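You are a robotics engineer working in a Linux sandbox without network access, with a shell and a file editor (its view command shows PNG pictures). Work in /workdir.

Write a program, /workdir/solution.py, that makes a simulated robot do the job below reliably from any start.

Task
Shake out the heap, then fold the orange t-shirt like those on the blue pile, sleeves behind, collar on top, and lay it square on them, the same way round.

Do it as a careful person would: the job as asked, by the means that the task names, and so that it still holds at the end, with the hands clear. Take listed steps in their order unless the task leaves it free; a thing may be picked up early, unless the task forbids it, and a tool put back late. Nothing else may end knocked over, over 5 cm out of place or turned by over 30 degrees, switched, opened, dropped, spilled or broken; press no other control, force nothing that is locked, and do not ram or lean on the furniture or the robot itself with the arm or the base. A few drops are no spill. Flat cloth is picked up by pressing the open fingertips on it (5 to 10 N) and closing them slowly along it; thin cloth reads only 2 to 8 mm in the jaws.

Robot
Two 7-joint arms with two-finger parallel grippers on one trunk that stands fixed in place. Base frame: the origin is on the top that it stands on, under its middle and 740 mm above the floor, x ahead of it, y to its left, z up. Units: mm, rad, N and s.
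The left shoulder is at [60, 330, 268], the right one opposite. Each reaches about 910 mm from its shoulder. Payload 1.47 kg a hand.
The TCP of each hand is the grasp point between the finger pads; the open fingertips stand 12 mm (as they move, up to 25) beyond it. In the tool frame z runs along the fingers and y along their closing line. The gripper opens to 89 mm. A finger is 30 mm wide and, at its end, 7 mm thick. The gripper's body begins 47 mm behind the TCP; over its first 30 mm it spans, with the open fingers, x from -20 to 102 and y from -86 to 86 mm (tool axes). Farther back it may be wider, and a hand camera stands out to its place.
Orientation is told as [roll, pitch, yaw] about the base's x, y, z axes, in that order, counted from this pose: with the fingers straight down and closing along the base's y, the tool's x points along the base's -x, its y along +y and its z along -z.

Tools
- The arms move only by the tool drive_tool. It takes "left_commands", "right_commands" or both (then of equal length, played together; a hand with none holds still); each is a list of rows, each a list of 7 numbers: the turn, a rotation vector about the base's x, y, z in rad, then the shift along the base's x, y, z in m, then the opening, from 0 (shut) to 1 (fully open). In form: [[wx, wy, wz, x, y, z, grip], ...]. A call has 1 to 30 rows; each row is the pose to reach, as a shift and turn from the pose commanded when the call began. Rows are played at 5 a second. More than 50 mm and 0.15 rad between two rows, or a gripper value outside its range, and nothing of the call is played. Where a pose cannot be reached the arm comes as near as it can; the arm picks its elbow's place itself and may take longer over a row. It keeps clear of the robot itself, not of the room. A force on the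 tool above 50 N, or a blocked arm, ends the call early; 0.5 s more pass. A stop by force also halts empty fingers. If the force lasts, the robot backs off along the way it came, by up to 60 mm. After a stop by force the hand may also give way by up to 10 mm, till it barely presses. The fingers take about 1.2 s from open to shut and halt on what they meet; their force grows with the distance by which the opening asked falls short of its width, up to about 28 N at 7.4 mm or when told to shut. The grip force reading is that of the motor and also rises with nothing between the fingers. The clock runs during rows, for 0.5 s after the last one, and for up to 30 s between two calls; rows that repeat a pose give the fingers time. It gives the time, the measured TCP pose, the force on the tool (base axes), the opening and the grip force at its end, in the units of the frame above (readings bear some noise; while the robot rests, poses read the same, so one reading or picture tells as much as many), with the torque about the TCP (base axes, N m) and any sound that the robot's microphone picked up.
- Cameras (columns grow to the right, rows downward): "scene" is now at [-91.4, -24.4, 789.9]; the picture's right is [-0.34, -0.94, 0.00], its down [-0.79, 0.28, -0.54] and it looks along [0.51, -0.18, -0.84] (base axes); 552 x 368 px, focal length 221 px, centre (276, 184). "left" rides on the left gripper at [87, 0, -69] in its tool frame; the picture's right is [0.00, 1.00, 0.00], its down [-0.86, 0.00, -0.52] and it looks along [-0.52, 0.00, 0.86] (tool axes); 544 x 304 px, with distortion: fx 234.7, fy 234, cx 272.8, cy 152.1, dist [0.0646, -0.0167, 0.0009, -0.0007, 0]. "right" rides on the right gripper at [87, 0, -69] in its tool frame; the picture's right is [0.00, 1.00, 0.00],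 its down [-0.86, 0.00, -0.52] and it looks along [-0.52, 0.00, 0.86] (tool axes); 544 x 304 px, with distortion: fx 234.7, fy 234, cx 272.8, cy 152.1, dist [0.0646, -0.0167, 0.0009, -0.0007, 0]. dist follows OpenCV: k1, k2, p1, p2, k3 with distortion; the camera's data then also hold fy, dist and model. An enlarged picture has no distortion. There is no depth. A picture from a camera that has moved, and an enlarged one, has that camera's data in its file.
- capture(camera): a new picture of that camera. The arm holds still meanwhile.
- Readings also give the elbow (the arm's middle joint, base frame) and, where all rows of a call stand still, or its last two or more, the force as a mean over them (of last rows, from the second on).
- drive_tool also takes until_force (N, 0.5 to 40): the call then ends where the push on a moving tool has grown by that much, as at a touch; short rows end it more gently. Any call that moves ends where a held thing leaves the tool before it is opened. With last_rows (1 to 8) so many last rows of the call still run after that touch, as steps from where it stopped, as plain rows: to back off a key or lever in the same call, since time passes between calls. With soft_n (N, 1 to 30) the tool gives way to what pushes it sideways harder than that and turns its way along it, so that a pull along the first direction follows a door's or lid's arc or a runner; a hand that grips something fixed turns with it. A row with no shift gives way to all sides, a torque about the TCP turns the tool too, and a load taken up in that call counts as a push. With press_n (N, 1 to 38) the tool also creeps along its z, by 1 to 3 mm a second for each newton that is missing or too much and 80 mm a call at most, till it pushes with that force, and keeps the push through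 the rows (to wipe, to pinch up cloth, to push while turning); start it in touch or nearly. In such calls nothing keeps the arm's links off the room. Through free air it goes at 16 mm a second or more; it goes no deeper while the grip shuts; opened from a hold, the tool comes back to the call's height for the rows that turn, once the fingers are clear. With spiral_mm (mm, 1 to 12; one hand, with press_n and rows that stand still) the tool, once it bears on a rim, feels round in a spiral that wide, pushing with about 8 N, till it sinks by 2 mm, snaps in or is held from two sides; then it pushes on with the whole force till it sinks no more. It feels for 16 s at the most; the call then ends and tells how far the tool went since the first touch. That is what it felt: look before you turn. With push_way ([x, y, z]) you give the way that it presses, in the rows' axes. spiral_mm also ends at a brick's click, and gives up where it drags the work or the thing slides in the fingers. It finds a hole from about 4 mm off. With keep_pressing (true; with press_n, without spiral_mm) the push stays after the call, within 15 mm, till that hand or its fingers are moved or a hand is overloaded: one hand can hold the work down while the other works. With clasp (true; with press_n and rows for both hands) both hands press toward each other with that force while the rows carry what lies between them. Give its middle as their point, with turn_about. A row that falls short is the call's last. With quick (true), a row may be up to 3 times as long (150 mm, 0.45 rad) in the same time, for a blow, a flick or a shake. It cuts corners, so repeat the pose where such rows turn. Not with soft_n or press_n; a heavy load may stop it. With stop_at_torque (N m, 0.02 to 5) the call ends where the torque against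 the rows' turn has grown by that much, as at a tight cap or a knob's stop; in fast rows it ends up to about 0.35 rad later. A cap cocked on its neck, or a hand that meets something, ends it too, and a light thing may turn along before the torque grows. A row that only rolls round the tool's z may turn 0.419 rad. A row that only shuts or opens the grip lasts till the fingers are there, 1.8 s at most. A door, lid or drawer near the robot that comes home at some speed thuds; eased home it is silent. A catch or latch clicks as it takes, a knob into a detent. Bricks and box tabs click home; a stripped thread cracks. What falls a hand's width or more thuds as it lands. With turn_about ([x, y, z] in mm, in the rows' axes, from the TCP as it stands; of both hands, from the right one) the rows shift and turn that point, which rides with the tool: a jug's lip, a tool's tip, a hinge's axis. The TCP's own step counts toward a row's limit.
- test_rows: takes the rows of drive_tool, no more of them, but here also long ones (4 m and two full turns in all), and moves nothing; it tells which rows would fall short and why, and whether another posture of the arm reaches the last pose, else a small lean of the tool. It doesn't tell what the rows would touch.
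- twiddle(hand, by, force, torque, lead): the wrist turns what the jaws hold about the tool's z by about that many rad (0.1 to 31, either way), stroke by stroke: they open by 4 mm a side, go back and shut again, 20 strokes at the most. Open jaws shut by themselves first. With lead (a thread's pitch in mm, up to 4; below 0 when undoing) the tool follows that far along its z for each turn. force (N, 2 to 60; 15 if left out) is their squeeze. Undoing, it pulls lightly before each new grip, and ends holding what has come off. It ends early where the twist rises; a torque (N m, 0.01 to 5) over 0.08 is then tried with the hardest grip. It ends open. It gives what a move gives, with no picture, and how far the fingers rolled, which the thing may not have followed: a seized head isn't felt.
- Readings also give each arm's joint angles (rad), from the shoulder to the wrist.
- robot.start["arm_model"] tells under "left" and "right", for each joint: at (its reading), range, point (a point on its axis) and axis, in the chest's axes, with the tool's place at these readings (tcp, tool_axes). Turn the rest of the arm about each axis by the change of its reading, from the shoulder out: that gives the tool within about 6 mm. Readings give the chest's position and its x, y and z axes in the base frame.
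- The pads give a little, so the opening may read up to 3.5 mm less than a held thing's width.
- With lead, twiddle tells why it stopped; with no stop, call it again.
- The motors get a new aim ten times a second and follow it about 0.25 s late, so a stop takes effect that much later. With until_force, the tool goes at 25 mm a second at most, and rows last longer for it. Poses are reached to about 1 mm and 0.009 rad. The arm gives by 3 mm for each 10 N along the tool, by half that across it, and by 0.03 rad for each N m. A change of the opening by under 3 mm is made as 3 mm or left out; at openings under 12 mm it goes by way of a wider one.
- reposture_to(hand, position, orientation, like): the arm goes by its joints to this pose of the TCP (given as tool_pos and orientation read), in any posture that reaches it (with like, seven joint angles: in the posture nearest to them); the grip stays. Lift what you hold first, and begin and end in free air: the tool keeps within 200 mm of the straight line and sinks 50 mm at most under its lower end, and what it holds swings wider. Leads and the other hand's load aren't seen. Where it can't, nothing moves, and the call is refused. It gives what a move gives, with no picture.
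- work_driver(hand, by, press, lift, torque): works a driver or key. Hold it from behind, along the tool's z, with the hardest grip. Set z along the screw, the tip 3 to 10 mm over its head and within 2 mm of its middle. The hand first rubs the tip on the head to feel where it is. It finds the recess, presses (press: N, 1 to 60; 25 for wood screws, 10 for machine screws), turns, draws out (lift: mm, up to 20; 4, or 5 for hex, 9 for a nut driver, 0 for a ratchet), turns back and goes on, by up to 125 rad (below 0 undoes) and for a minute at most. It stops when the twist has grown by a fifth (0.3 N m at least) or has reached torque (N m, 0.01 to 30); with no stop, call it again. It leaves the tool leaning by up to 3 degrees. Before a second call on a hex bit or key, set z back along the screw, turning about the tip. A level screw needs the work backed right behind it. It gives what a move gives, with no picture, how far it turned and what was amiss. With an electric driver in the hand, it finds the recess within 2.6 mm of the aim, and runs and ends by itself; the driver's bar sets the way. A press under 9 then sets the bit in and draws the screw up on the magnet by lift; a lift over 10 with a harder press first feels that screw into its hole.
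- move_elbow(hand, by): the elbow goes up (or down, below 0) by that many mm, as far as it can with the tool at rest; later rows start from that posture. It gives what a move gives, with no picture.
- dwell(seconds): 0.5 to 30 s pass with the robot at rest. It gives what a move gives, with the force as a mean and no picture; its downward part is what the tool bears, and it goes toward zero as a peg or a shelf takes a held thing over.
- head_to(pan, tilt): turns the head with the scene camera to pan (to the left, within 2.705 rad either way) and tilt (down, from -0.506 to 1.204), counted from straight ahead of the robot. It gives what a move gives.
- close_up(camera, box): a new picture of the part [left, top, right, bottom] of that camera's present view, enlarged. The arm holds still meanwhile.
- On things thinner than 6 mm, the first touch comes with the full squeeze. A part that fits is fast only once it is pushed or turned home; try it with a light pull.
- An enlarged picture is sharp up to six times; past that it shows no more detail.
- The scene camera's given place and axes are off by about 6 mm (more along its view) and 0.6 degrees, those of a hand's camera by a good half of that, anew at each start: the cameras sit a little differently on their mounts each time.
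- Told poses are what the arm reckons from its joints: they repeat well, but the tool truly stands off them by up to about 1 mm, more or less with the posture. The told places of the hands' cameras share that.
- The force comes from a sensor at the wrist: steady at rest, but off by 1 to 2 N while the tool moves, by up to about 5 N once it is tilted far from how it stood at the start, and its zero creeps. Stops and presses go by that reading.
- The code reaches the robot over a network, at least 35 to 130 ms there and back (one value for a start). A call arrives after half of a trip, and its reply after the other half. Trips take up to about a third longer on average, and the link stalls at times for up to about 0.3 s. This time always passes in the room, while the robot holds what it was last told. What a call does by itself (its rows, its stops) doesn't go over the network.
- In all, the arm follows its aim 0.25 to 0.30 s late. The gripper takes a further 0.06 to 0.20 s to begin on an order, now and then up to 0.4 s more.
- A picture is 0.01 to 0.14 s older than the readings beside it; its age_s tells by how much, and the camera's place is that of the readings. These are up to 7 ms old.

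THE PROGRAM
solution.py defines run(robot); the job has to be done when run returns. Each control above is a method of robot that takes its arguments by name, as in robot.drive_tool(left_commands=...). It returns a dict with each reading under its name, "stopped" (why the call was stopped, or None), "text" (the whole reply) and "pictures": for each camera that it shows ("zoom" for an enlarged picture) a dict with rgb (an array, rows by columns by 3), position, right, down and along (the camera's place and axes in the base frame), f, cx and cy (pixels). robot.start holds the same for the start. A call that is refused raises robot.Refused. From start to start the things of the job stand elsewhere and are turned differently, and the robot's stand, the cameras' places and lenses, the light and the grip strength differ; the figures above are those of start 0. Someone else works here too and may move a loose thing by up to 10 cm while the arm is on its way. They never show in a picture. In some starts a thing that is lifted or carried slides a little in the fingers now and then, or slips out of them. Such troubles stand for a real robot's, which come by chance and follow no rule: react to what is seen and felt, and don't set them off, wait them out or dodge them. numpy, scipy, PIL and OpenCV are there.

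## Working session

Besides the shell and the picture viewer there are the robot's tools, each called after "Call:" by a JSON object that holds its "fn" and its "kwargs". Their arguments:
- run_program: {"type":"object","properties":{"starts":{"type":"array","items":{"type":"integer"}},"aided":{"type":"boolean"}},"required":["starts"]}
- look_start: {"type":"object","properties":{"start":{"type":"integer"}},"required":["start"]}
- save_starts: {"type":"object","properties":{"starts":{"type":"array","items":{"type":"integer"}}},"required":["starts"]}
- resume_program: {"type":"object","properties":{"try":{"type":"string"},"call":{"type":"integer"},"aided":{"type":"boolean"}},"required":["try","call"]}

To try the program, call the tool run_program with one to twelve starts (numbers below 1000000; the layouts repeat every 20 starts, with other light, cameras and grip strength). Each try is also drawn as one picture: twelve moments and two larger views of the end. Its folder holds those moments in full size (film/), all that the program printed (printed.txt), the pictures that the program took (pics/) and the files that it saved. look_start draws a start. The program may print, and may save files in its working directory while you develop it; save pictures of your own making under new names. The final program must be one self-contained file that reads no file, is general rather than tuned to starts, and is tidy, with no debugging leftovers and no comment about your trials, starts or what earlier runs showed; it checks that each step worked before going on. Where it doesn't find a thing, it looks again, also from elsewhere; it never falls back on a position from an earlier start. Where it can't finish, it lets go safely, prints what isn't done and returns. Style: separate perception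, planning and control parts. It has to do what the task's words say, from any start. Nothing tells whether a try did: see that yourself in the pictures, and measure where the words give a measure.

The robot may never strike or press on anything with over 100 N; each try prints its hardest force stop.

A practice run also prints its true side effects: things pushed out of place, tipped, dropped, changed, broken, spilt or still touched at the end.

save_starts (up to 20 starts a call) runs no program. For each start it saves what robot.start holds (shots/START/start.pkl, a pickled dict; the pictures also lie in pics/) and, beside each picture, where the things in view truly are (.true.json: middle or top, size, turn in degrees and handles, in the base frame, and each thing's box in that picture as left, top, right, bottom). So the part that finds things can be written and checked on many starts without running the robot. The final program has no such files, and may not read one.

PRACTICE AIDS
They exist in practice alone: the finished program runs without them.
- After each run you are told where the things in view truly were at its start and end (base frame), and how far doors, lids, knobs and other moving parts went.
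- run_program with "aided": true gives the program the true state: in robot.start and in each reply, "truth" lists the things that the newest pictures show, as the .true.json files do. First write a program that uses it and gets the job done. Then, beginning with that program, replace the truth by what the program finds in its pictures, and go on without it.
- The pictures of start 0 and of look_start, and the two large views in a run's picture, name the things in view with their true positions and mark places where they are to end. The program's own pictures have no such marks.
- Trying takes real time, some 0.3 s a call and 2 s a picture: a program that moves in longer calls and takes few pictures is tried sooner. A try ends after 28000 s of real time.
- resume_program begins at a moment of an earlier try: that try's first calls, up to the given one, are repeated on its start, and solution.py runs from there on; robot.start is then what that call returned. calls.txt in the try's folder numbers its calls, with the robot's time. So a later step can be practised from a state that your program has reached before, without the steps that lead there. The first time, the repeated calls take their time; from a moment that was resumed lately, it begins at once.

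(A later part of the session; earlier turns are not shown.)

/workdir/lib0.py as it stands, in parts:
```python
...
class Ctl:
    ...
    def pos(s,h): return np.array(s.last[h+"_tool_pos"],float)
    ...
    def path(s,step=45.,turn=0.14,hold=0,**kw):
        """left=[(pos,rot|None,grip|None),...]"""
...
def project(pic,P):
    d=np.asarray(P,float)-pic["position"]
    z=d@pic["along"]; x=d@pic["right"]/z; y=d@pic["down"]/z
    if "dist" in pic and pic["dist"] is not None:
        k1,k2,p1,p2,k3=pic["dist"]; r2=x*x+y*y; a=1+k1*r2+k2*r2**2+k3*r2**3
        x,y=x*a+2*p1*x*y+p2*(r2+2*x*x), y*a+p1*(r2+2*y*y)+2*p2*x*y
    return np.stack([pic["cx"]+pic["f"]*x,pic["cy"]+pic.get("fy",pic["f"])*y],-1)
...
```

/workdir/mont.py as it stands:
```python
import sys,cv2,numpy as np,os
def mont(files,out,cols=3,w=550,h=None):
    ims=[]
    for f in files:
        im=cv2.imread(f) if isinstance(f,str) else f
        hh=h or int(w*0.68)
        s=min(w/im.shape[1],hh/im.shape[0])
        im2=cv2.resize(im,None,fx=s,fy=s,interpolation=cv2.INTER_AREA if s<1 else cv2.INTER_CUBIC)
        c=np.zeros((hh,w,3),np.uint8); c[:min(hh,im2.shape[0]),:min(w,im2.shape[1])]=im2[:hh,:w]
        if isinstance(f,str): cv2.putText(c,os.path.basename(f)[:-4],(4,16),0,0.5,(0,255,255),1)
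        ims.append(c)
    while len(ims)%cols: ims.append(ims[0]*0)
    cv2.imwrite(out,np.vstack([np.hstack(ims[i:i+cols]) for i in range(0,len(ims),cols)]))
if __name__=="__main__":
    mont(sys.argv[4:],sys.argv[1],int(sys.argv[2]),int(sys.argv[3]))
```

View /workdir/tmp/m.png

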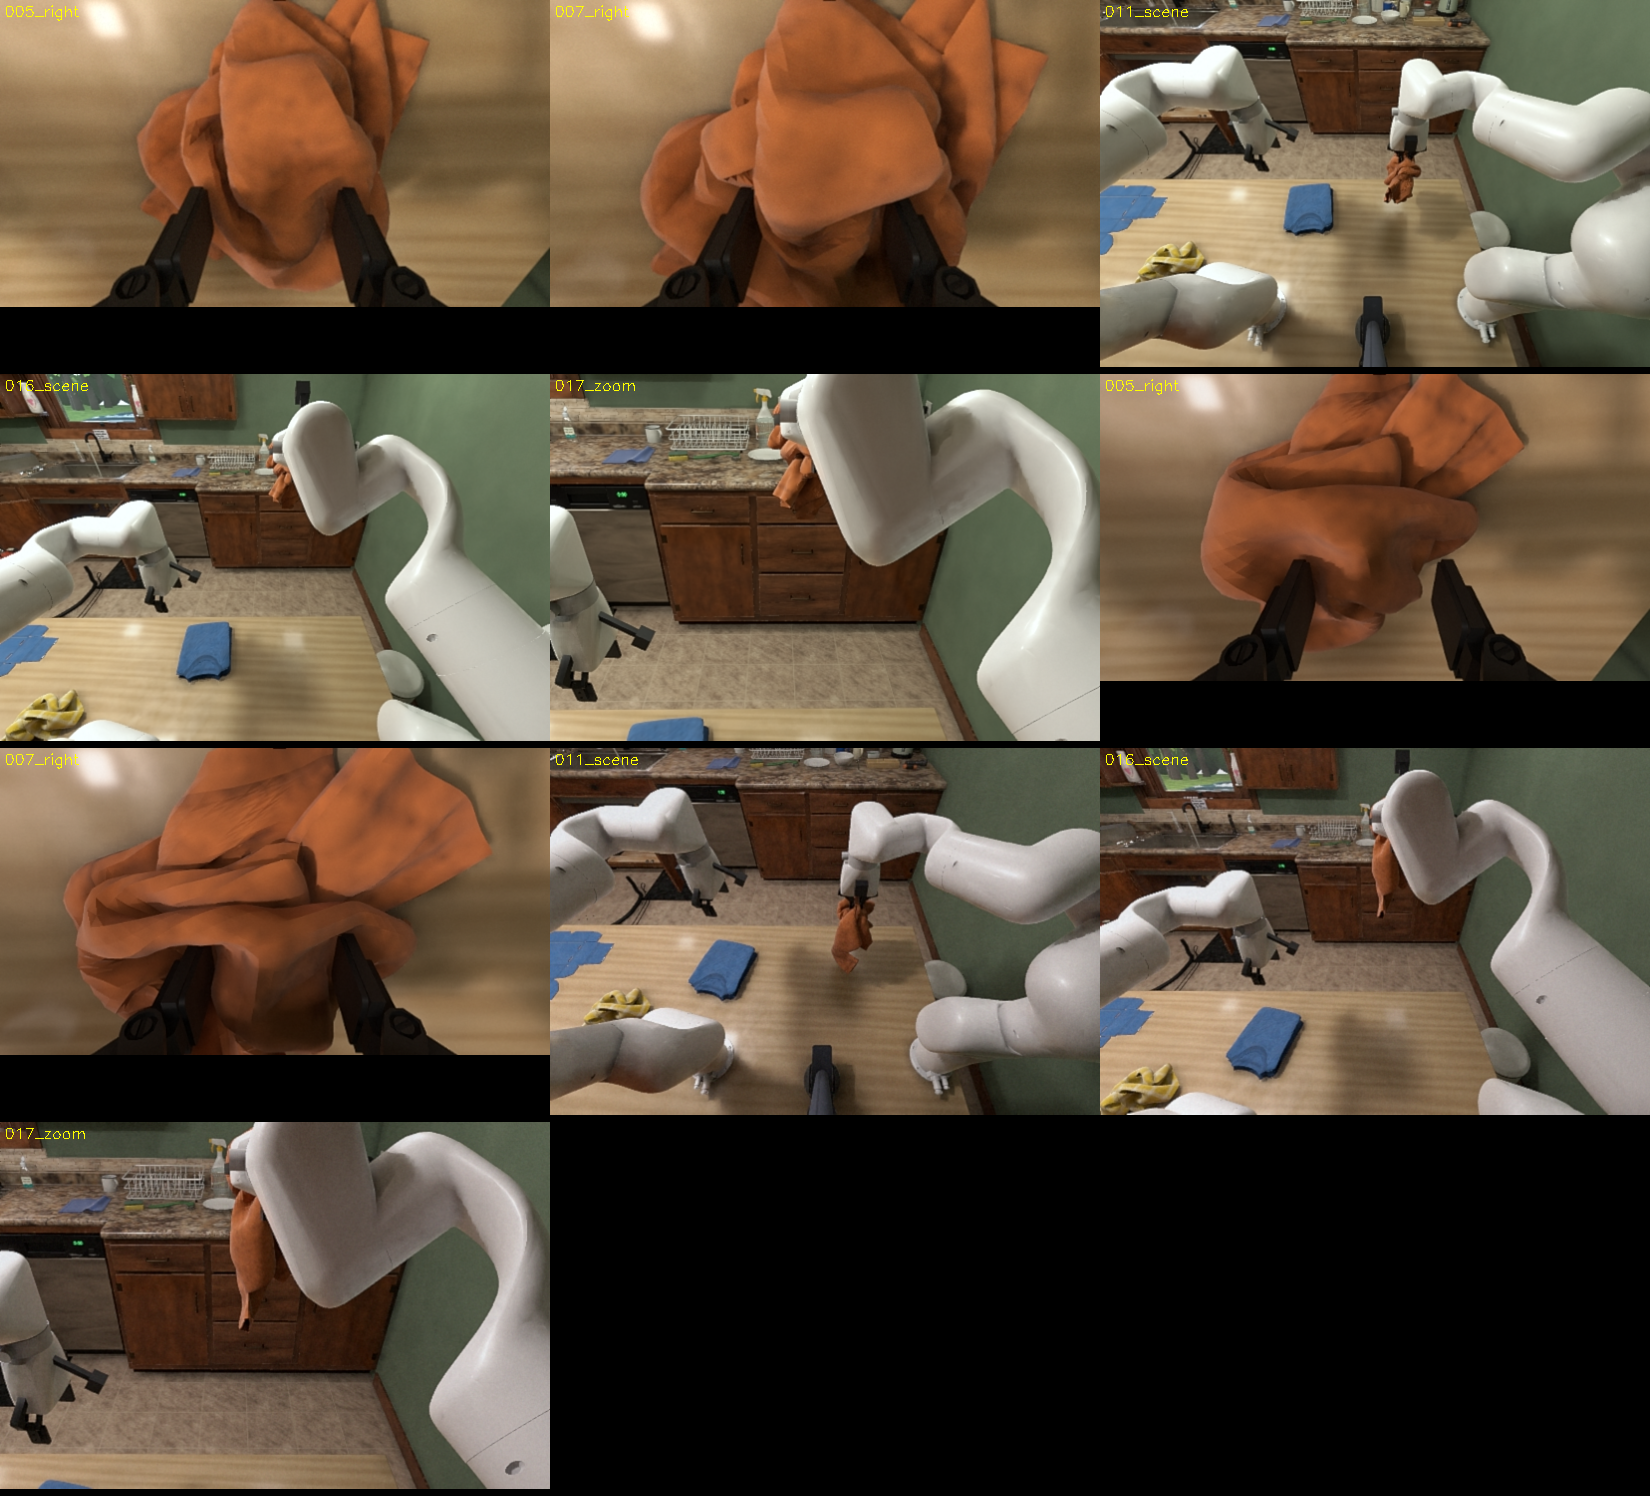

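```bash
cd /workdir; cat > tv.py <<'EOF'
import pickle,json,numpy as np,cv2
from lib0 import project
def load(path):
    p=json.load(open(path[:-4]+'.json'))
    for k in ('position','right','down','along','dist'):
        if k in p: p[k]=np.array(p[k],float)
    p['rgb']=cv2.imread(path)[...,::-1].copy()
    return p
def top(pic,x0=-200,x1=700,y0=-550,y1=650,res=2.,z=0):
    xs=np.arange(x1,x0,-res);ys=np.arange(y1,y0,-res)
    X,Y=np.meshgrid(xs,ys,indexing='ij')
    uv=project(pic,np.stack([X,Y,X*0+z],-1)).astype(np.float32)-0.5
    return cv2.remap(pic['rgb'],uv[...,0],uv[...,1],cv2.INTER_LINEAR)
def grid(im,x1=700,y1=650,res=2.,step=100):
    im=im.copy()
    for x in range(-200,800,step):
        r=int((x1-x)/res); cv2.line(im,(0,r),(im.shape[1],r),(255,255,255),1); cv2.putText(im,str(x),(0,r-2),0,0.35,(255,255,0),1)
    for y in range(-600,800,step):
        c=int((y1-y)/res); cv2.line(im,(c,0),(c,im.shape[0]),(255,255,255),1); cv2.putText(im,str(y),(c+2,10),0,0.35,(255,255,0),1)
    return im
EOF
python3 -c "
from tv import *
from mont import mont
ims=[]
for i in [0,1,2,5,7,9,12,16,19]:
    p=pickle.load(open(f'shots/{i}/start.pkl','rb'))['pictures']['scene']
    print(i,p['position'],p['f'])
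    ims.append(grid(top(p))[...,::-1])
mont(ims,'tmp/m.png',3,600,450)
"
cat > kin.py <<'EOF'
import pickle,numpy as np
from scipy.spatial.transform import Rotation as Rot
from scipy.optimize import least_squares
M=pickle.load(open('/workdir/shots/0/start.pkl','rb'))['arm_model']
def fk(h,q):
    m=M[h];R=np.eye(3);t=np.zeros(3);pts=[]
    for i in range(7):
        p=np.array(m['point'][i]);a=np.array(m['axis'][i]);a=a/np.linalg.norm(a)
        pts.append(R@p+t+[0,0,268])
        Ri=Rot.from_rotvec(a*(q[i]-m['at'][i])).as_matrix()
        t=t+R@(p-Ri@p);R=R@Ri
    return R@np.array(m['tcp'])+t+[0,0,268],R@np.array(m['tool_axes']).T,np.array(pts)
if __name__=='__main__':
    for h in M:
        p,R,pts=fk(h,np.zeros(7));print(h,p.round(),R.round(2),pts.round())
EOF
python3 kin.py
```

```text
0 [-91.4 -24.4 789.9] 220.6
1 [-90.2 -22.2 790.3] 212.5
2 [-93.9 -42.3 796.5] 235.5
5 [-92.2 -26.7 789.8] 237.0
7 [-91.7 -25.2 789.8] 257.8
9 [-89.3 -13.5 789. ] 256.0
12 [-89.3 -14.1 789. ] 234.0
16 [-96.2 -47.1 797.7] 246.9
19 [-90.1 -11.  787.7] 252.9
left [ -41.  330. 1150.] [[-1.  0.  0.]
 [-0. -1. -0.]
 [ 0. -0.  1.]] [[  60.  330.  268.]
 [  60.  330.  268.]
 [  60.  330.  561.]
 [ 113.  330.  561.]
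 [  35.  330.  904.]
 [  35.  330.  904.]
 [ -41.  330. 1001.]]
right [ -41. -330. 1150.] [[-1. -0. -0.]
 [ 0. -1. -0.]
 [-0. -0.  1.]] [[  60. -330.  268.]
 [  60. -330.  268.]
 [  60. -330.  561.]
 [ 112. -330.  561.]
 [  35. -330.  904.]
 [  35. -330.  904.]
 [ -41. -330. 1001.]]
```

View /workdir/tmp/m.png

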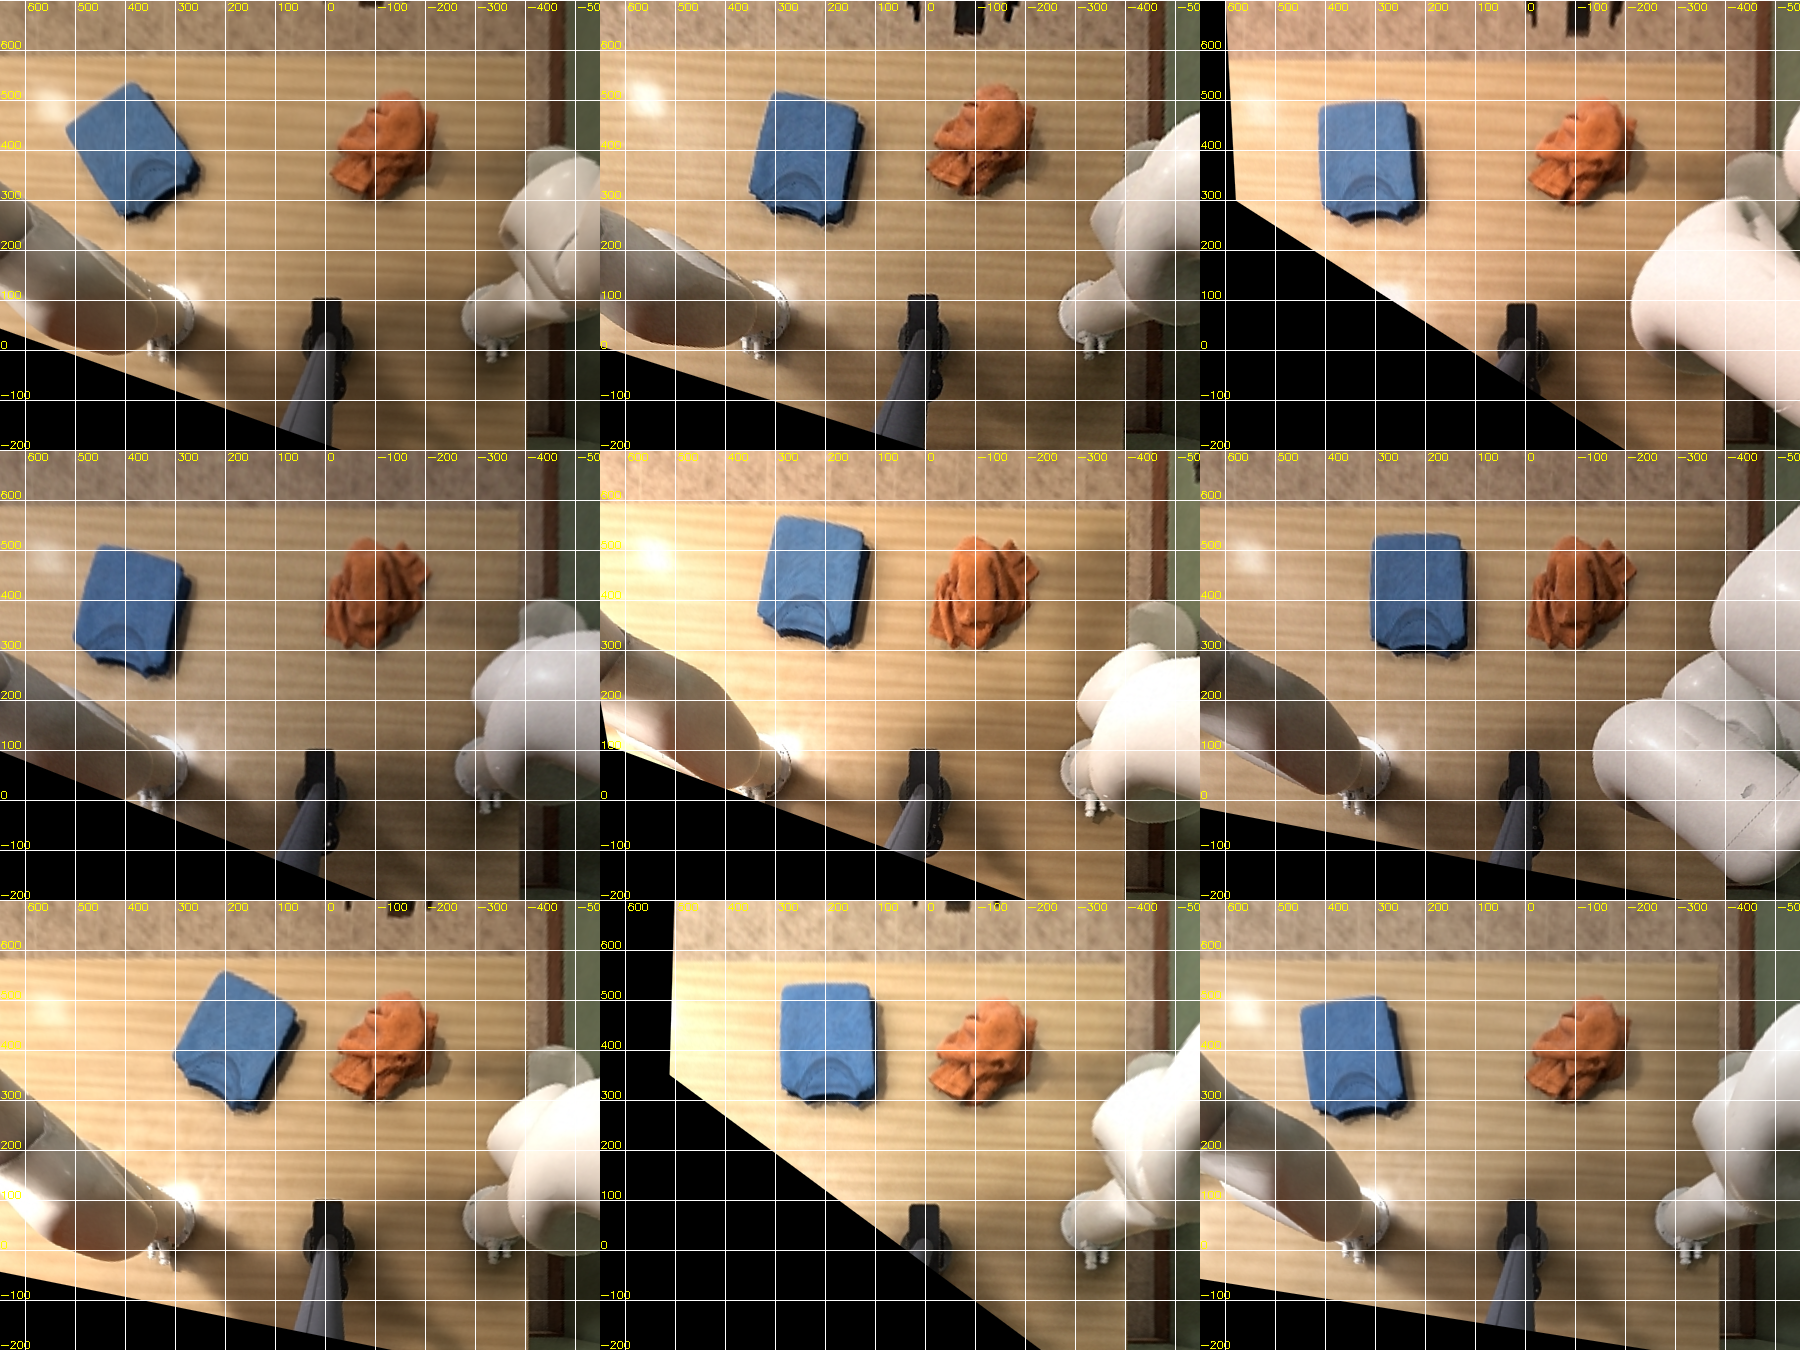

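```bash
cd /workdir; python3 -c "
from tv import *
np.set_printoptions(precision=2,suppress=True,linewidth=200)
for i in range(20):
  for cam in ['scene','left']:
    p=pickle.load(open(f'shots/{i}/start.pkl','rb'))['pictures'][cam]
    T=top(p,250,570,-380,450,2.).astype(np.float32)+4
    ok=T.sum(-1)>15
    u=np.log(T[...,0]/T[...,1]);v=np.log(T[...,1]/T[...,2])
    u0,v0=np.median(u[ok]),np.median(v[ok])
    s=ok&(u>u0+0.2);b=ok&(u<u0-0.3);t=ok&~s&~b
    q=lambda a:np.percentile(a,[1,10,50,90,99]) if len(a) else 0
    print(i,cam,np.array([u0,v0]),'shirt',q(u[s]-u0),'tab',q(u[t]-u0),'blue',q(u[b]-u0)) if cam=='scene' or i<5 else 0
"
```

```text
0 scene [0.21 0.35] shirt [0.22 0.28 0.38 0.47 0.67] tab [-0.12 -0.01  0.    0.02  0.11] blue [-0.77 -0.53 -0.5  -0.46 -0.33]
0 left [0.23 0.34] shirt [0.23 0.31 0.38 0.43 0.54] tab [-0.13 -0.03 -0.    0.03  0.08] blue [-0.63 -0.53 -0.46 -0.41 -0.33]
1 scene [0.21 0.32] shirt [0.21 0.28 0.38 0.49 0.84] tab [-0.16 -0.03  0.    0.03  0.11] blue [-0.8  -0.55 -0.51 -0.46 -0.33]
1 left [0.24 0.36] shirt [0.22 0.3  0.38 0.44 0.65] tab [-0.16 -0.03  0.    0.04  0.09] blue [-0.65 -0.54 -0.5  -0.46 -0.35]
2 scene [0.25 0.31] shirt [0.21 0.26 0.36 0.48 0.74] tab [-0.2  -0.05  0.    0.02  0.12] blue [-0.57 -0.52 -0.49 -0.44 -0.33]
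2 left [0.21 0.27] shirt [0.22 0.28 0.36 0.4  0.55] tab [-0.21 -0.08 -0.    0.03  0.09] blue [-0.55 -0.49 -0.45 -0.41 -0.33]
3 scene [0.14 0.31] shirt [0.21 0.28 0.38 0.45 0.61] tab [-0.17 -0.02  0.    0.02  0.11] blue [-0.74 -0.54 -0.51 -0.46 -0.33]
3 left [0.17 0.31] shirt [0.22 0.32 0.37 0.42 0.47] tab [-0.14 -0.02  0.    0.04  0.08] blue [-0.6  -0.54 -0.51 -0.46 -0.34]
4 scene [0.21 0.37] shirt [0.22 0.28 0.38 0.47 0.73] tab [-0.15 -0.02  0.    0.02  0.1 ] blue [-0.77 -0.54 -0.51 -0.47 -0.35]
4 left [0.17 0.31] shirt [0.23 0.31 0.37 0.41 0.56] tab [-0.17 -0.03 -0.    0.03  0.07] blue [-0.66 -0.54 -0.46 -0.41 -0.33]
5 scene [0.19 0.28] shirt [0.22 0.31 0.4  0.51 0.72] tab [-0.15 -0.02  0.    0.02  0.11] blue [-0.88 -0.55 -0.51 -0.47 -0.34]
6 scene [0.24 0.35] shirt [0.21 0.28 0.38 0.48 0.67] tab [-0.14 -0.02  0.    0.02  0.11] blue [-0.63 -0.52 -0.49 -0.45 -0.34]
7 scene [0.22 0.32] shirt [0.22 0.29 0.39 0.51 0.79] tab [-0.2  -0.12  0.    0.03  0.1 ] blue [-0.72 -0.52 -0.49 -0.44 -0.33]
8 scene [0.19 0.3 ] shirt [0.2  0.23 0.3  0.38 0.44] tab [-0.19 -0.15  0.01  0.03  0.09] blue [-0.65 -0.5  -0.47 -0.43 -0.33]
9 scene [0.21 0.29] shirt [0.22 0.3  0.4  0.52 0.82] tab [-0.16 -0.03  0.    0.03  0.09] blue [-0.81 -0.55 -0.51 -0.46 -0.34]
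10 scene [0.21 0.34] shirt [0.22 0.29 0.39 0.51 0.84] tab [-0.16 -0.04  0.    0.02  0.1 ] blue [-0.77 -0.53 -0.5  -0.45 -0.34]
11 scene [0.21 0.33] shirt [0.21 0.29 0.39 0.48 0.64] tab [-0.17 -0.04  0.    0.02  0.11] blue [-0.59 -0.53 -0.5  -0.45 -0.33]
12 scene [0.2  0.32] shirt [0.21 0.28 0.37 0.48 0.72] tab [-0.19 -0.03  0.    0.02  0.12] blue [-0.82 -0.53 -0.5  -0.45 -0.33]
13 scene [0.17 0.28] shirt [0.21 0.27 0.37 0.46 0.66] tab [-0.17 -0.03  0.    0.02  0.11] blue [-0.72 -0.54 -0.5  -0.46 -0.34]
14 scene [0.19 0.26] shirt [0.21 0.28 0.38 0.48 0.77] tab [-0.15 -0.07  0.    0.02  0.1 ] blue [-0.7  -0.53 -0.49 -0.45 -0.33]
15 scene [0.16 0.3 ] shirt [0.21 0.27 0.38 0.5  0.8 ] tab [-0.15 -0.02  0.    0.02  0.1 ] blue [-0.75 -0.53 -0.49 -0.45 -0.33]
16 scene [0.16 0.29] shirt [0.21 0.28 0.37 0.45 0.62] tab [-0.16 -0.11  0.    0.02  0.11] blue [-0.7  -0.53 -0.49 -0.45 -0.33]
17 scene [0.17 0.28] shirt [0.21 0.28 0.38 0.46 0.7 ] tab [-0.14 -0.02  0.    0.02  0.1 ] blue [-0.82 -0.54 -0.5  -0.46 -0.34]
18 scene [0.15 0.28] shirt [0.21 0.28 0.37 0.45 0.63] tab [-0.15 -0.02  0.    0.02  0.1 ] blue [-0.88 -0.54 -0.5  -0.46 -0.33]
19 scene [0.17 0.28] shirt [0.21 0.28 0.38 0.46 0.71] tab [-0.16 -0.02  0.    0.02  0.11] blue [-0.75 -0.54 -0.5  -0.46 -0.33]
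```

```bash
cd /workdir; cat lib0.py > solution.py; cat >> solution.py <<'EOF'
def run(robot):
    import os
    print("wall",time.strftime("%X"),os.getcwd(),os.cpu_count(), os.listdir("."))
    c=Ctl(robot)
    c.path(left=[((400,300,330),(0,0,1.5),None)],right=[((400,-250,300),(0,0,1.5),None)])
    c.path(left=[((400,300,330),(0,0,2.9),None)],right=[((400,-300,300),(0,0,3.1),None)])
    if abs(robot.start["left_tool_pos"][0]-387.9)<0.3:
      for h,tg in [("right",(200,-270,25)),("right",(250,-330,25)),("right",(200,-150,25)),("right",(150,-100,25)),("right",(150,100,25)),("right",(550,100,25)),("right",(400,300,65)),("right",(500,300,65)),("right",(400,400,65)),("right",(280,400,65)),("left",(280,-330,25)),("left",(500,-200,25)),("right",(400,-50,550)),("right",(400,-50,600)),("right",(400,-200,620)),("right",(300,-200,660))]:
        p=c.pos(h); d=(np.array(tg)-p)/1000
        rows=[[0,0,0,*map(float,d*k/10),1] for k in range(1,11)]
        try:
            r=robot.test_rows(**{h+"_commands":rows}); print(h,tg,r["text"][:500], [k for k in r if k not in("text",)])
        except robot.Refused as e: print("refused",e)
    print("wall",time.strftime("%X"))
EOF
(for i in 1 2 3 4; do sleep 15; top -bn1 | head -12; done) > tmp/top.txt 2>&1 &
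```

```text
(no output)
```

Call:
{"fn": "run_program", "kwargs": {"starts": [0,1,2,3,4,5,6,7,8,9,10,11]}}

```text
start 0: the program ran to its end; ended at 8 s after 18 calls; force stops 0; side effects: none; picture: runs/005_start0/film.png
truly, at the start (base frame, mm): orange t-shirt middle [392.0, -119.0, 32.0], its own corners (two of the hem, then the upper outer ends) [[471.0, -115.0, 1.0], [399.0, -124.0, 1.0], [343.0, -21.0, 1.0], [447.0, -196.0, 1.0]], the middle of its top edge [308.0, -97.0, 5.0], 20% lying open
truly, at the end (base frame, mm): orange t-shirt middle [392.0, -119.0, 32.0], its own corners (two of the hem, then the upper outer ends) [[471.0, -115.0, 1.0], [399.0, -124.0, 1.0], [343.0, -21.0, 1.0], [447.0, -196.0, 1.0]], the middle of its top edge [308.0, -97.0, 5.0], 20% lying open; folded blue t-shirt middle [375.0, 380.0, 31.0], turned 124.0 degrees; folded blue t-shirt middle [371.0, 375.0, 10.0], turned 121.0 degrees
'stopped', 'every row is in reach', 'pictures']
right (550, 100, 25) every row is in reach ['stopped', 'every row is in reach', 'pictures']
right (400, 300, 65) right hand would fall short: row 9, 10 (row 9: the arm would meet the other arm; short by 59.0 mm and 0.0 rad; no clear posture reaches the last pose from here; it does with the tool turned by [0.524, -0.017, 0.0] rad about the base axes) ['stopped', 'right hand would fall short', 'pictures']
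right (500, 300, 65) right hand would fall short: row 10 (row 10: the arm is stretched; short by 56.0 mm and 0.0 rad; no clear posture reaches the last pose from here; it does with the tool turned by [0.524, -0.017, 0.0] rad about the base axes) ['stopped', 'right hand would fall short', 'pictures']
right (400, 400, 65) right hand would fall short: row 7, 8, 9, 10 (row 7: the arm would meet the other arm; short by 14.0 mm and 0.0 rad; no clear posture reaches the last pose from here) ['stopped', 'right hand would fall short', 'pictures']
right (280, 400, 65) right hand would fall short: row 10 (row 10: the arm is stretched; short by 49.0 mm and 0.0 rad; no clear posture reaches the last pose from here; it does with the tool turned by [0.524, -0.017, 0.0] rad about the base axes) ['stopped', 'right hand would fall short', 'pictures']
left (280, -330, 25) every row is in reach ['stopped', 'every row is in reach', 'pictures']
left (500, -200, 25) every row is in reach ['stopped', 'every row is in reach', 'pictures']
right (400, -50, 550) every row is in reach ['stopped', 'every row is in reach', 'pictures']
right (400, -50, 600) right hand would fall short: row 9, 10 (row 9: the arm is stretched; short by 3.0 mm and 0.0 rad; no clear posture reaches the last pose from here; it does with the tool turned by [0.524, -0.017, 0.0] rad about the base axes) ['stopped', 'right hand would fall short', 'pictures']
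right (400, -200, 620) right hand would fall short: row 10 (row 10: the arm is stretched; short by 18.0 mm and 0.0 rad; no clear posture reaches the last pose from here; it does with the tool turned by [0.349, -0.384, 0.0] rad about the base axes) ['stopped', 'right hand would fall short', 'pictures']
right (300, -200, 660) right hand would fall short: row 10 (row 10: the arm is stretched; short by 25.0 mm and 0.0 rad; no clear posture reaches the last pose from here; it does with the tool turned by [0.349, -0.384, 0.0] rad about the base axes) ['stopped', 'right hand would fall short', 'pictures']
wall 18:21:11

start 1: the program ran to its end; ended at 6 s after 2 calls; force stops 0; side effects: none; picture: runs/005_start1/film.png
truly, at the start (base frame, mm): orange t-shirt middle [392.0, -119.0, 32.0], its own corners (two of the hem, then the upper outer ends) [[471.0, -115.0, 1.0], [399.0, -124.0, 1.0], [343.0, -21.0, 1.0], [447.0, -196.0, 1.0]], the middle of its top edge [308.0, -97.0, 5.0], 20% lying open; folded blue t-shirt middle [354.0, 228.0, 31.0], turned 77.0 degrees
truly, at the end (base frame, mm): orange t-shirt middle [392.0, -119.0, 32.0], its own corners (two of the hem, then the upper outer ends) [[471.0, -115.0, 1.0], [399.0, -124.0, 1.0], [343.0, -21.0, 1.0], [447.0, -196.0, 1.0]], the middle of its top edge [308.0, -97.0, 5.0], 20% lying open; folded blue t-shirt middle [354.0, 228.0, 31.0], turned 77.0 degrees; folded blue t-shirt middle [344.0, 229.0, 10.0], turned 74.0 degrees
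wall 18:20:42 /workdir/runs/005_start1 2 ['.link', 'solution.py', 'printed.txt', 'pics']
[1] drive_tool t=2.8 real=3.7 stop=None pics=[] | l [400.1, 300.7, 329.4] [0.002, -0.001, 1.499] F[0.0, 0.0, 0.4] w88.9 | r [399.9, -249.5, 299.7] [-0.002, 0.0, 1.497] F[0.1, 0.0, 0.2] w88.9
[2] drive_tool t=5.7 real=4.3 stop=None pics=[] | l [400.0, 299.3, 330.5] [0.0, -0.003, 2.904] F[0.1, -0.1, 0.0] w88.9 | r [400.0, -300.4, 300.5] [0.002, 0.0, 3.103] F[-0.1, 0.0, 0.1] w88.9
wall 18:20:50

start 2: the program ran to its end; ended at 7 s after 2 calls; force stops 0; side effects: none; picture: runs/005_start2/film.png
truly, at the start (base frame, mm): orange t-shirt middle [392.0, -119.0, 32.0], its own corners (two of the hem, then the upper outer ends) [[471.0, -115.0, 1.0], [399.0, -124.0, 1.0], [343.0, -21.0, 1.0], [447.0, -196.0, 1.0]], the middle of its top edge [308.0, -97.0, 5.0], 20% lying open
truly, at the end (base frame, mm): orange t-shirt middle [392.0, -119.0, 32.0], its own corners (two of the hem, then the upper outer ends) [[471.0, -115.0, 1.0], [399.0, -124.0, 1.0], [343.0, -21.0, 1.0], [447.0, -196.0, 1.0]], the middle of its top edge [308.0, -97.0, 5.0], 20% lying open; folded blue t-shirt middle [367.0, 308.0, 31.0], turned 93.0 degrees; folded blue t-shirt middle [355.0, 302.0, 10.0], turned 91.0 degrees
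wall 18:20:40 /workdir/runs/005_start2 2 ['.link', 'solution.py', 'printed.txt', 'pics']
[1] drive_tool t=3.6 real=4.6 stop=None pics=[] | l [400.3, 299.9, 329.7] [-0.002, 0.005, 1.499] F[0.2, -0.1, 0.1] w88.7 | r [399.6, -250.0, 300.2] [-0.002, 0.0, 1.498] F[0.1, 0.0, 0.0] w88.7
[2] drive_tool t=6.8 real=4.1 stop=None pics=[] | l [399.8, 299.5, 330.1] [0.003, -0.003, 2.902] F[0.3, 0.2, 0.2] w88.7 | r [400.3, -300.0, 299.8] [0.0, 0.0, 3.103] F[-0.1, 0.1, 0.0] w88.7
wall 18:20:48

start 3: the program ran to its end; ended at 6 s after 2 calls; force stops 0; side effects: none; picture: runs/005_start3/film.png
truly, at the start (base frame, mm): orange t-shirt middle [392.0, -119.0, 32.0], its own corners (two of the hem, then the upper outer ends) [[471.0, -115.0, 1.0], [399.0, -124.0, 1.0], [343.0, -21.0, 1.0], [447.0, -196.0, 1.0]], the middle of its top edge [308.0, -97.0, 5.0], 20% lying open; folded blue t-shirt middle [419.0, 251.0, 31.0], turned 96.0 degrees; folded blue t-shirt middle [407.0, 242.0, 10.0], turned 93.0 degrees
truly, at the end (base frame, mm): orange t-shirt middle [392.0, -119.0, 32.0], its own corners (two of the hem, then the upper outer ends) [[471.0, -115.0, 1.0], [399.0, -124.0, 1.0], [343.0, -21.0, 1.0], [447.0, -196.0, 1.0]], the middle of its top edge [308.0, -97.0, 5.0], 20% lying open; folded blue t-shirt middle [419.0, 251.0, 31.0], turned 96.0 degrees; folded blue t-shirt middle [407.0, 242.0, 10.0], turned 93.0 degrees
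wall 18:20:42 /workdir/runs/005_start3 2 ['.link', 'solution.py', 'printed.txt', 'pics']
[1] drive_tool t=2.8 real=3.8 stop=None pics=[] | l [399.6, 300.1, 330.1] [-0.003, 0.003, 1.501] F[0.0, -0.1, 0.0] w88.7 | r [399.7, -249.8, 300.6] [-0.002, 0.005, 1.501] F[0.3, -0.1, -0.1] w88.7
[2] drive_tool t=5.9 real=4.6 stop=None pics=[] | l [400.3, 300.3, 329.8] [0.001, 0.0, 2.897] F[0.0, 0.0, 0.0] w88.7 | r [399.7, -300.4, 299.1] [0.0, -0.005, 3.103] F[0.2, 0.2, -0.2] w88.7
wall 18:20:50

start 4: the program ran to its end; ended at 7 s after 18 calls; force stops 0; side effects: none; picture: runs/005_start4/film.png
truly, at the start (base frame, mm): orange t-shirt middle [392.0, -119.0, 32.0], its own corners (two of the hem, then the upper outer ends) [[471.0, -115.0, 1.0], [399.0, -124.0, 1.0], [343.0, -21.0, 1.0], [447.0, -196.0, 1.0]], the middle of its top edge [308.0, -97.0, 5.0], 20% lying open
truly, at the end (base frame, mm): orange t-shirt middle [392.0, -119.0, 32.0], its own corners (two of the hem, then the upper outer ends) [[471.0, -115.0, 1.0], [399.0, -124.0, 1.0], [343.0, -21.0, 1.0], [447.0, -196.0, 1.0]], the middle of its top edge [308.0, -97.0, 5.0], 20% lying open; folded blue t-shirt middle [394.0, 373.0, 31.0], turned 120.0 degrees; folded blue t-shirt middle [388.0, 369.0, 10.0], turned 118.0 degrees
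['stopped', 'every row is in reach', 'pictures']
right (550, 100, 25) every row is in reach ['stopped', 'every row is in reach', 'pictures']
right (400, 300, 65) right hand would fall short: row 9, 10 (row 9: the arm would meet the other arm; short by 61.0 mm and 0.0 rad; no clear posture reaches the last pose from here; it does with the tool turned by [0.524, -0.017, 0.0] rad about the base axes) ['stopped', 'right hand would fall short', 'pictures']
right (500, 300, 65) right hand would fall short: row 10 (row 10: the arm is stretched; short by 56.0 mm and 0.0 rad; no clear posture reaches the last pose from here; it does with the tool turned by [0.524, -0.017, 0.0] rad about the base axes) ['stopped', 'right hand would fall short', 'pictures']
right (400, 400, 65) right hand would fall short: row 7, 8, 9, 10 (row 7: the arm would meet the other arm; short by 14.0 mm and 0.0 rad; no clear posture reaches the last pose from here) ['stopped', 'right hand would fall short', 'pictures']
right (280, 400, 65) right hand would fall short: row 10 (row 10: the arm is stretched; short by 47.0 mm and 0.0 rad; no clear posture reaches the last pose from here; it does with the tool turned by [0.524, -0.017, 0.0] rad about the base axes) ['stopped', 'right hand would fall short', 'pictures']
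left (280, -330, 25) every row is in reach ['stopped', 'every row is in reach', 'pictures']
left (500, -200, 25) every row is in reach ['stopped', 'every row is in reach', 'pictures']
right (400, -50, 550) every row is in reach ['stopped', 'every row is in reach', 'pictures']
right (400, -50, 600) right hand would fall short: row 10 (row 10: the arm is stretched; short by 41.0 mm and 0.0 rad; no clear posture reaches the last pose from here; it does with the tool turned by [0.524, -0.017, 0.0] rad about the base axes) ['stopped', 'right hand would fall short', 'pictures']
right (400, -200, 620) right hand would fall short: row 10 (row 10: the arm is stretched; short by 18.0 mm and 0.0 rad; no clear posture reaches the last pose from here; it does with the tool turned by [0.349, -0.384, 0.0] rad about the base axes) ['stopped', 'right hand would fall short', 'pictures']
right (300, -200, 660) right hand would fall short: row 10 (row 10: the arm is stretched; short by 23.0 mm and 0.0 rad; no clear posture reaches the last pose from here; it does with the tool turned by [0.349, -0.384, 0.0] rad about the base axes) ['stopped', 'right hand would fall short', 'pictures']
wall 18:21:07

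start 5: the program ran to its end; ended at 6 s after 2 calls; force stops 0; side effects: none; picture: runs/005_start5/film.png
truly, at the start (base frame, mm): orange t-shirt middle [398.0, -101.0, 32.0], its own corners (two of the hem, then the upper outer ends) [[319.0, -105.0, 1.0], [391.0, -96.0, 1.0], [447.0, -199.0, 1.0], [343.0, -24.0, 1.0]], the middle of its top edge [482.0, -123.0, 5.0], 20% lying open
truly, at the end (base frame, mm): orange t-shirt middle [398.0, -101.0, 32.0], its own corners (two of the hem, then the upper outer ends) [[319.0, -105.0, 1.0], [391.0, -96.0, 1.0], [447.0, -199.0, 1.0], [343.0, -24.0, 1.0]], the middle of its top edge [482.0, -123.0, 5.0], 20% lying open; folded blue t-shirt middle [361.0, 370.0, 31.0], turned 75.0 degrees; folded blue t-shirt middle [351.0, 370.0, 10.0], turned 73.0 degrees
wall 18:21:20 /workdir/runs/005_start5 2 ['.link', 'solution.py', 'printed.txt', 'pics']
[1] drive_tool t=2.8 real=3.4 stop=None pics=[] | l [399.9, 300.4, 329.5] [0.002, -0.002, 1.501] F[-0.5, -0.5, -0.2] w88.8 | r [399.9, -249.0, 300.1] [0.002, -0.001, 1.498] F[0.0, 0.1, 0.1] w88.8
[2] drive_tool t=5.8 real=3.4 stop=None pics=[] | l [399.9, 299.3, 330.5] [0.0, 0.002, 2.897] F[-0.4, -0.1, 0.3] w88.8 | r [400.4, -300.7, 299.4] [-0.003, -0.001, 3.107] F[0.0, -0.1, -0.2] w88.8
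wall 18:21:27

start 6: the program ran to its end; ended at 6 s after 2 calls; force stops 0; side effects: none; picture: runs/005_start6/film.png
truly, at the start (base frame, mm): orange t-shirt middle [392.0, -119.0, 32.0], its own corners (two of the hem, then the upper outer ends) [[471.0, -115.0, 1.0], [399.0, -124.0, 1.0], [343.0, -21.0, 1.0], [447.0, -196.0, 1.0]], the middle of its top edge [308.0, -97.0, 5.0], 20% lying open
truly, at the end (base frame, mm): orange t-shirt middle [392.0, -119.0, 32.0], its own corners (two of the hem, then the upper outer ends) [[471.0, -115.0, 1.0], [399.0, -124.0, 1.0], [343.0, -21.0, 1.0], [447.0, -196.0, 1.0]], the middle of its top edge [308.0, -97.0, 5.0], 20% lying open; folded blue t-shirt middle [446.0, 333.0, 31.0], turned 90.0 degrees; folded blue t-shirt middle [436.0, 330.0, 10.0], turned 88.0 degrees
wall 18:21:20 /workdir/runs/005_start6 2 ['.link', 'solution.py', 'printed.txt', 'pics']
[1] drive_tool t=2.8 real=3.6 stop=None pics=[] | l [400.0, 300.7, 329.6] [0.0, 0.001, 1.501] F[-0.2, -0.2, 0.2] w88.9 | r [400.2, -249.7, 300.2] [0.0, 0.005, 1.503] F[0.1, -0.3, 0.0] w88.9
[2] drive_tool t=5.9 real=3.7 stop=None pics=[] | l [399.8, 299.4, 329.9] [0.002, 0.002, 2.901] F[-0.1, -0.1, 0.2] w88.9 | r [399.3, -300.2, 299.5] [0.0, -0.004, 3.098] F[-0.1, 0.1, 0.1] w88.9
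wall 18:21:27

start 7: the program ran to its end; ended at 6 s after 2 calls; force stops 0; side effects: none; picture: runs/005_start7/film.png
truly, at the start (base frame, mm): orange t-shirt middle [398.0, -101.0, 32.0], its own corners (two of the hem, then the upper outer ends) [[319.0, -105.0, 1.0], [391.0, -96.0, 1.0], [447.0, -199.0, 1.0], [343.0, -24.0, 1.0]], the middle of its top edge [482.0, -123.0, 5.0], 20% lying open; folded blue t-shirt middle [417.0, 223.0, 31.0], turned 79.0 degrees; folded blue t-shirt middle [407.0, 225.0, 10.0], turned 76.0 degrees
truly, at the end (base frame, mm): orange t-shirt middle [398.0, -101.0, 32.0], its own corners (two of the hem, then the upper outer ends) [[319.0, -105.0, 1.0], [391.0, -96.0, 1.0], [447.0, -199.0, 1.0], [343.0, -24.0, 1.0]], the middle of its top edge [482.0, -123.0, 5.0], 20% lying open; folded blue t-shirt middle [417.0, 223.0, 31.0], turned 79.0 degrees; folded blue t-shirt middle [407.0, 225.0, 10.0], turned 76.0 degrees
wall 18:21:21 /workdir/runs/005_start7 2 ['.link', 'solution.py', 'printed.txt', 'pics']
[1] drive_tool t=2.8 real=3.5 stop=None pics=[] | l [399.9, 300.2, 329.9] [0.003, 0.0, 1.501] F[-0.2, -0.2, 0.2] w88.8 | r [399.8, -249.2, 299.9] [0.005, 0.005, 1.501] F[-0.1, 0.0, -0.2] w88.8
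[2] drive_tool t=5.8 real=3.8 stop=None pics=[] | l [400.2, 299.9, 329.9] [-0.002, -0.002, 2.899] F[0.2, 0.0, -0.1] w88.8 | r [400.1, -301.0, 299.8] [-0.003, -0.001, 3.105] F[-0.2, 0.0, -0.2] w88.8
wall 18:21:28

start 8: the program ran to its end; ended at 6 s after 2 calls; force stops 0; side effects: none; picture: runs/005_start8/film.png
truly, at the start (base frame, mm): orange t-shirt middle [392.0, -119.0, 32.0], its own corners (two of the hem, then the upper outer ends) [[471.0, -115.0, 1.0], [399.0, -124.0, 1.0], [343.0, -21.0, 1.0], [447.0, -196.0, 1.0]], the middle of its top edge [308.0, -97.0, 5.0], 20% lying open
truly, at the end (base frame, mm): orange t-shirt middle [392.0, -119.0, 32.0], its own corners (two of the hem, then the upper outer ends) [[471.0, -115.0, 1.0], [399.0, -124.0, 1.0], [343.0, -21.0, 1.0], [447.0, -196.0, 1.0]], the middle of its top edge [308.0, -97.0, 5.0], 20% lying open; folded blue t-shirt middle [355.0, 379.0, 31.0], turned 88.0 degrees; folded blue t-shirt middle [345.0, 378.0, 10.0], turned 85.0 degrees
wall 18:21:17 /workdir/runs/005_start8 2 ['.link', 'solution.py', 'printed.txt', 'pics']
[1] drive_tool t=3.1 real=4.1 stop=None pics=[] | l [400.2, 300.7, 329.9] [0.0, -0.002, 1.504] F[0.0, -0.1, 0.1] w88.8 | r [399.6, -249.4, 299.6] [-0.002, 0.004, 1.504] F[-0.3, 0.3, 0.1] w88.8
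[2] drive_tool t=6.1 real=3.6 stop=None pics=[] | l [399.5, 299.3, 330.6] [0.003, 0.004, 2.901] F[0.1, 0.0, -0.2] w88.8 | r [400.6, -300.8, 299.8] [0.0, -0.002, 3.098] F[0.2, 0.2, -0.2] w88.8
wall 18:21:25

start 9: the program ran to its end; ended at 8 s after 2 calls; force stops 0; side effects: none; picture: runs/005_start9/film.png
truly, at the start (base frame, mm): orange t-shirt middle [398.0, -101.0, 32.0], its own corners (two of the hem, then the upper outer ends) [[319.0, -105.0, 1.0], [391.0, -96.0, 1.0], [447.0, -199.0, 1.0], [343.0, -24.0, 1.0]], the middle of its top edge [482.0, -123.0, 5.0], 20% lying open; folded blue t-shirt middle [394.0, 207.0, 31.0], turned 90.0 degrees; folded blue t-shirt middle [384.0, 204.0, 10.0], turned 87.0 degrees
truly, at the end (base frame, mm): orange t-shirt middle [398.0, -101.0, 32.0], its own corners (two of the hem, then the upper outer ends) [[319.0, -105.0, 1.0], [391.0, -96.0, 1.0], [447.0, -199.0, 1.0], [343.0, -24.0, 1.0]], the middle of its top edge [482.0, -123.0, 5.0], 20% lying open; folded blue t-shirt middle [394.0, 207.0, 31.0], turned 90.0 degrees; folded blue t-shirt middle [384.0, 204.0, 10.0], turned 87.0 degrees
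wall 18:20:42 /workdir/runs/005_start9 2 ['.link', 'solution.py', 'printed.txt', 'pics']
[1] drive_tool t=3.6 real=4.6 stop=None pics=[] | l [400.5, 300.1, 330.0] [0.005, 0.001, 1.495] F[0.1, -0.4, -0.1] w88.9 | r [399.7, -250.8, 299.6] [0.003, 0.0, 1.496] F[0.1, 0.1, 0.0] w88.9
[2] drive_tool t=7.5 real=5.7 stop=None pics=[] | l [400.1, 300.0, 329.8] [0.0, -0.004, 2.908] F[-0.1, -0.4, 0.1] w88.9 | r [400.2, -299.1, 300.8] [0.0, 0.0, 3.1] F[-0.1, 0.0, 0.0] w88.9
wall 18:20:52

start 10: the program ran to its end; ended at 6 s after 2 calls; force stops 0; side effects: none; picture: runs/005_start10/film.png
truly, at the start (base frame, mm): orange t-shirt middle [398.0, -101.0, 32.0], its own corners (two of the hem, then the upper outer ends) [[319.0, -105.0, 1.0], [391.0, -96.0, 1.0], [447.0, -199.0, 1.0], [343.0, -24.0, 1.0]], the middle of its top edge [482.0, -123.0, 5.0], 20% lying open; folded blue t-shirt middle [403.0, 256.0, 31.0], turned 96.0 degrees; folded blue t-shirt middle [391.0, 248.0, 10.0], turned 93.0 degrees
truly, at the end (base frame, mm): orange t-shirt middle [398.0, -101.0, 32.0], its own corners (two of the hem, then the upper outer ends) [[319.0, -105.0, 1.0], [391.0, -96.0, 1.0], [447.0, -199.0, 1.0], [343.0, -24.0, 1.0]], the middle of its top edge [482.0, -123.0, 5.0], 20% lying open; folded blue t-shirt middle [403.0, 256.0, 31.0], turned 96.0 degrees; folded blue t-shirt middle [391.0, 248.0, 10.0], turned 93.0 degrees
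wall 18:21:19 /workdir/runs/005_start10 2 ['.link', 'solution.py', 'printed.txt', 'pics']
[1] drive_tool t=2.8 real=3.7 stop=None pics=[] | l [399.6, 300.3, 330.1] [-0.002, 0.002, 1.501] F[-0.1, 0.2, 0.0] w88.7 | r [399.8, -249.6, 299.4] [0.002, 0.0, 1.501] F[-0.3, 0.1, -0.3] w88.7
[2] drive_tool t=5.8 real=3.8 stop=None pics=[] | l [400.6, 299.9, 329.3] [0.0, 0.0, 2.897] F[-0.1, 0.1, 0.0] w88.7 | r [399.9, -300.5, 300.6] [-0.004, 0.0, 3.101] F[0.0, 0.0, 0.0] w88.7
wall 18:21:27

start 11: the program ran to its end; ended at 6 s after 2 calls; force stops 0; side effects: none; picture: runs/005_start11/film.png
truly, at the start (base frame, mm): orange t-shirt middle [398.0, -101.0, 32.0], its own corners (two of the hem, then the upper outer ends) [[319.0, -105.0, 1.0], [391.0, -96.0, 1.0], [447.0, -199.0, 1.0], [343.0, -24.0, 1.0]], the middle of its top edge [482.0, -123.0, 5.0], 20% lying open; folded blue t-shirt middle [374.0, 275.0, 31.0], turned 101.0 degrees
truly, at the end (base frame, mm): orange t-shirt middle [398.0, -101.0, 32.0], its own corners (two of the hem, then the upper outer ends) [[319.0, -105.0, 1.0], [391.0, -96.0, 1.0], [447.0, -199.0, 1.0], [343.0, -24.0, 1.0]], the middle of its top edge [482.0, -123.0, 5.0], 20% lying open; folded blue t-shirt middle [374.0, 275.0, 31.0], turned 101.0 degrees; folded blue t-shirt middle [364.0, 263.0, 10.0], turned 98.0 degrees
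wall 18:21:20 /workdir/runs/005_start11 2 ['.link', 'solution.py', 'printed.txt', 'pics']
[1] drive_tool t=2.8 real=3.5 stop=None pics=[] | l [400.1, 300.4, 329.5] [-0.003, -0.002, 1.499] F[-0.1, 0.2, -0.1] w88.7 | r [400.4, -249.8, 300.5] [0.0, 0.004, 1.499] F[0.0, 0.2, -0.3] w88.7
[2] drive_tool t=5.8 real=3.8 stop=None pics=[] | l [399.7, 299.9, 330.5] [0.004, 0.002, 2.901] F[0.3, 0.1, -0.1] w88.7 | r [399.8, -300.9, 299.1] [0.0, -0.003, 3.101] F[0.1, 0.1, -0.2] w88.7
wall 18:21:27
```

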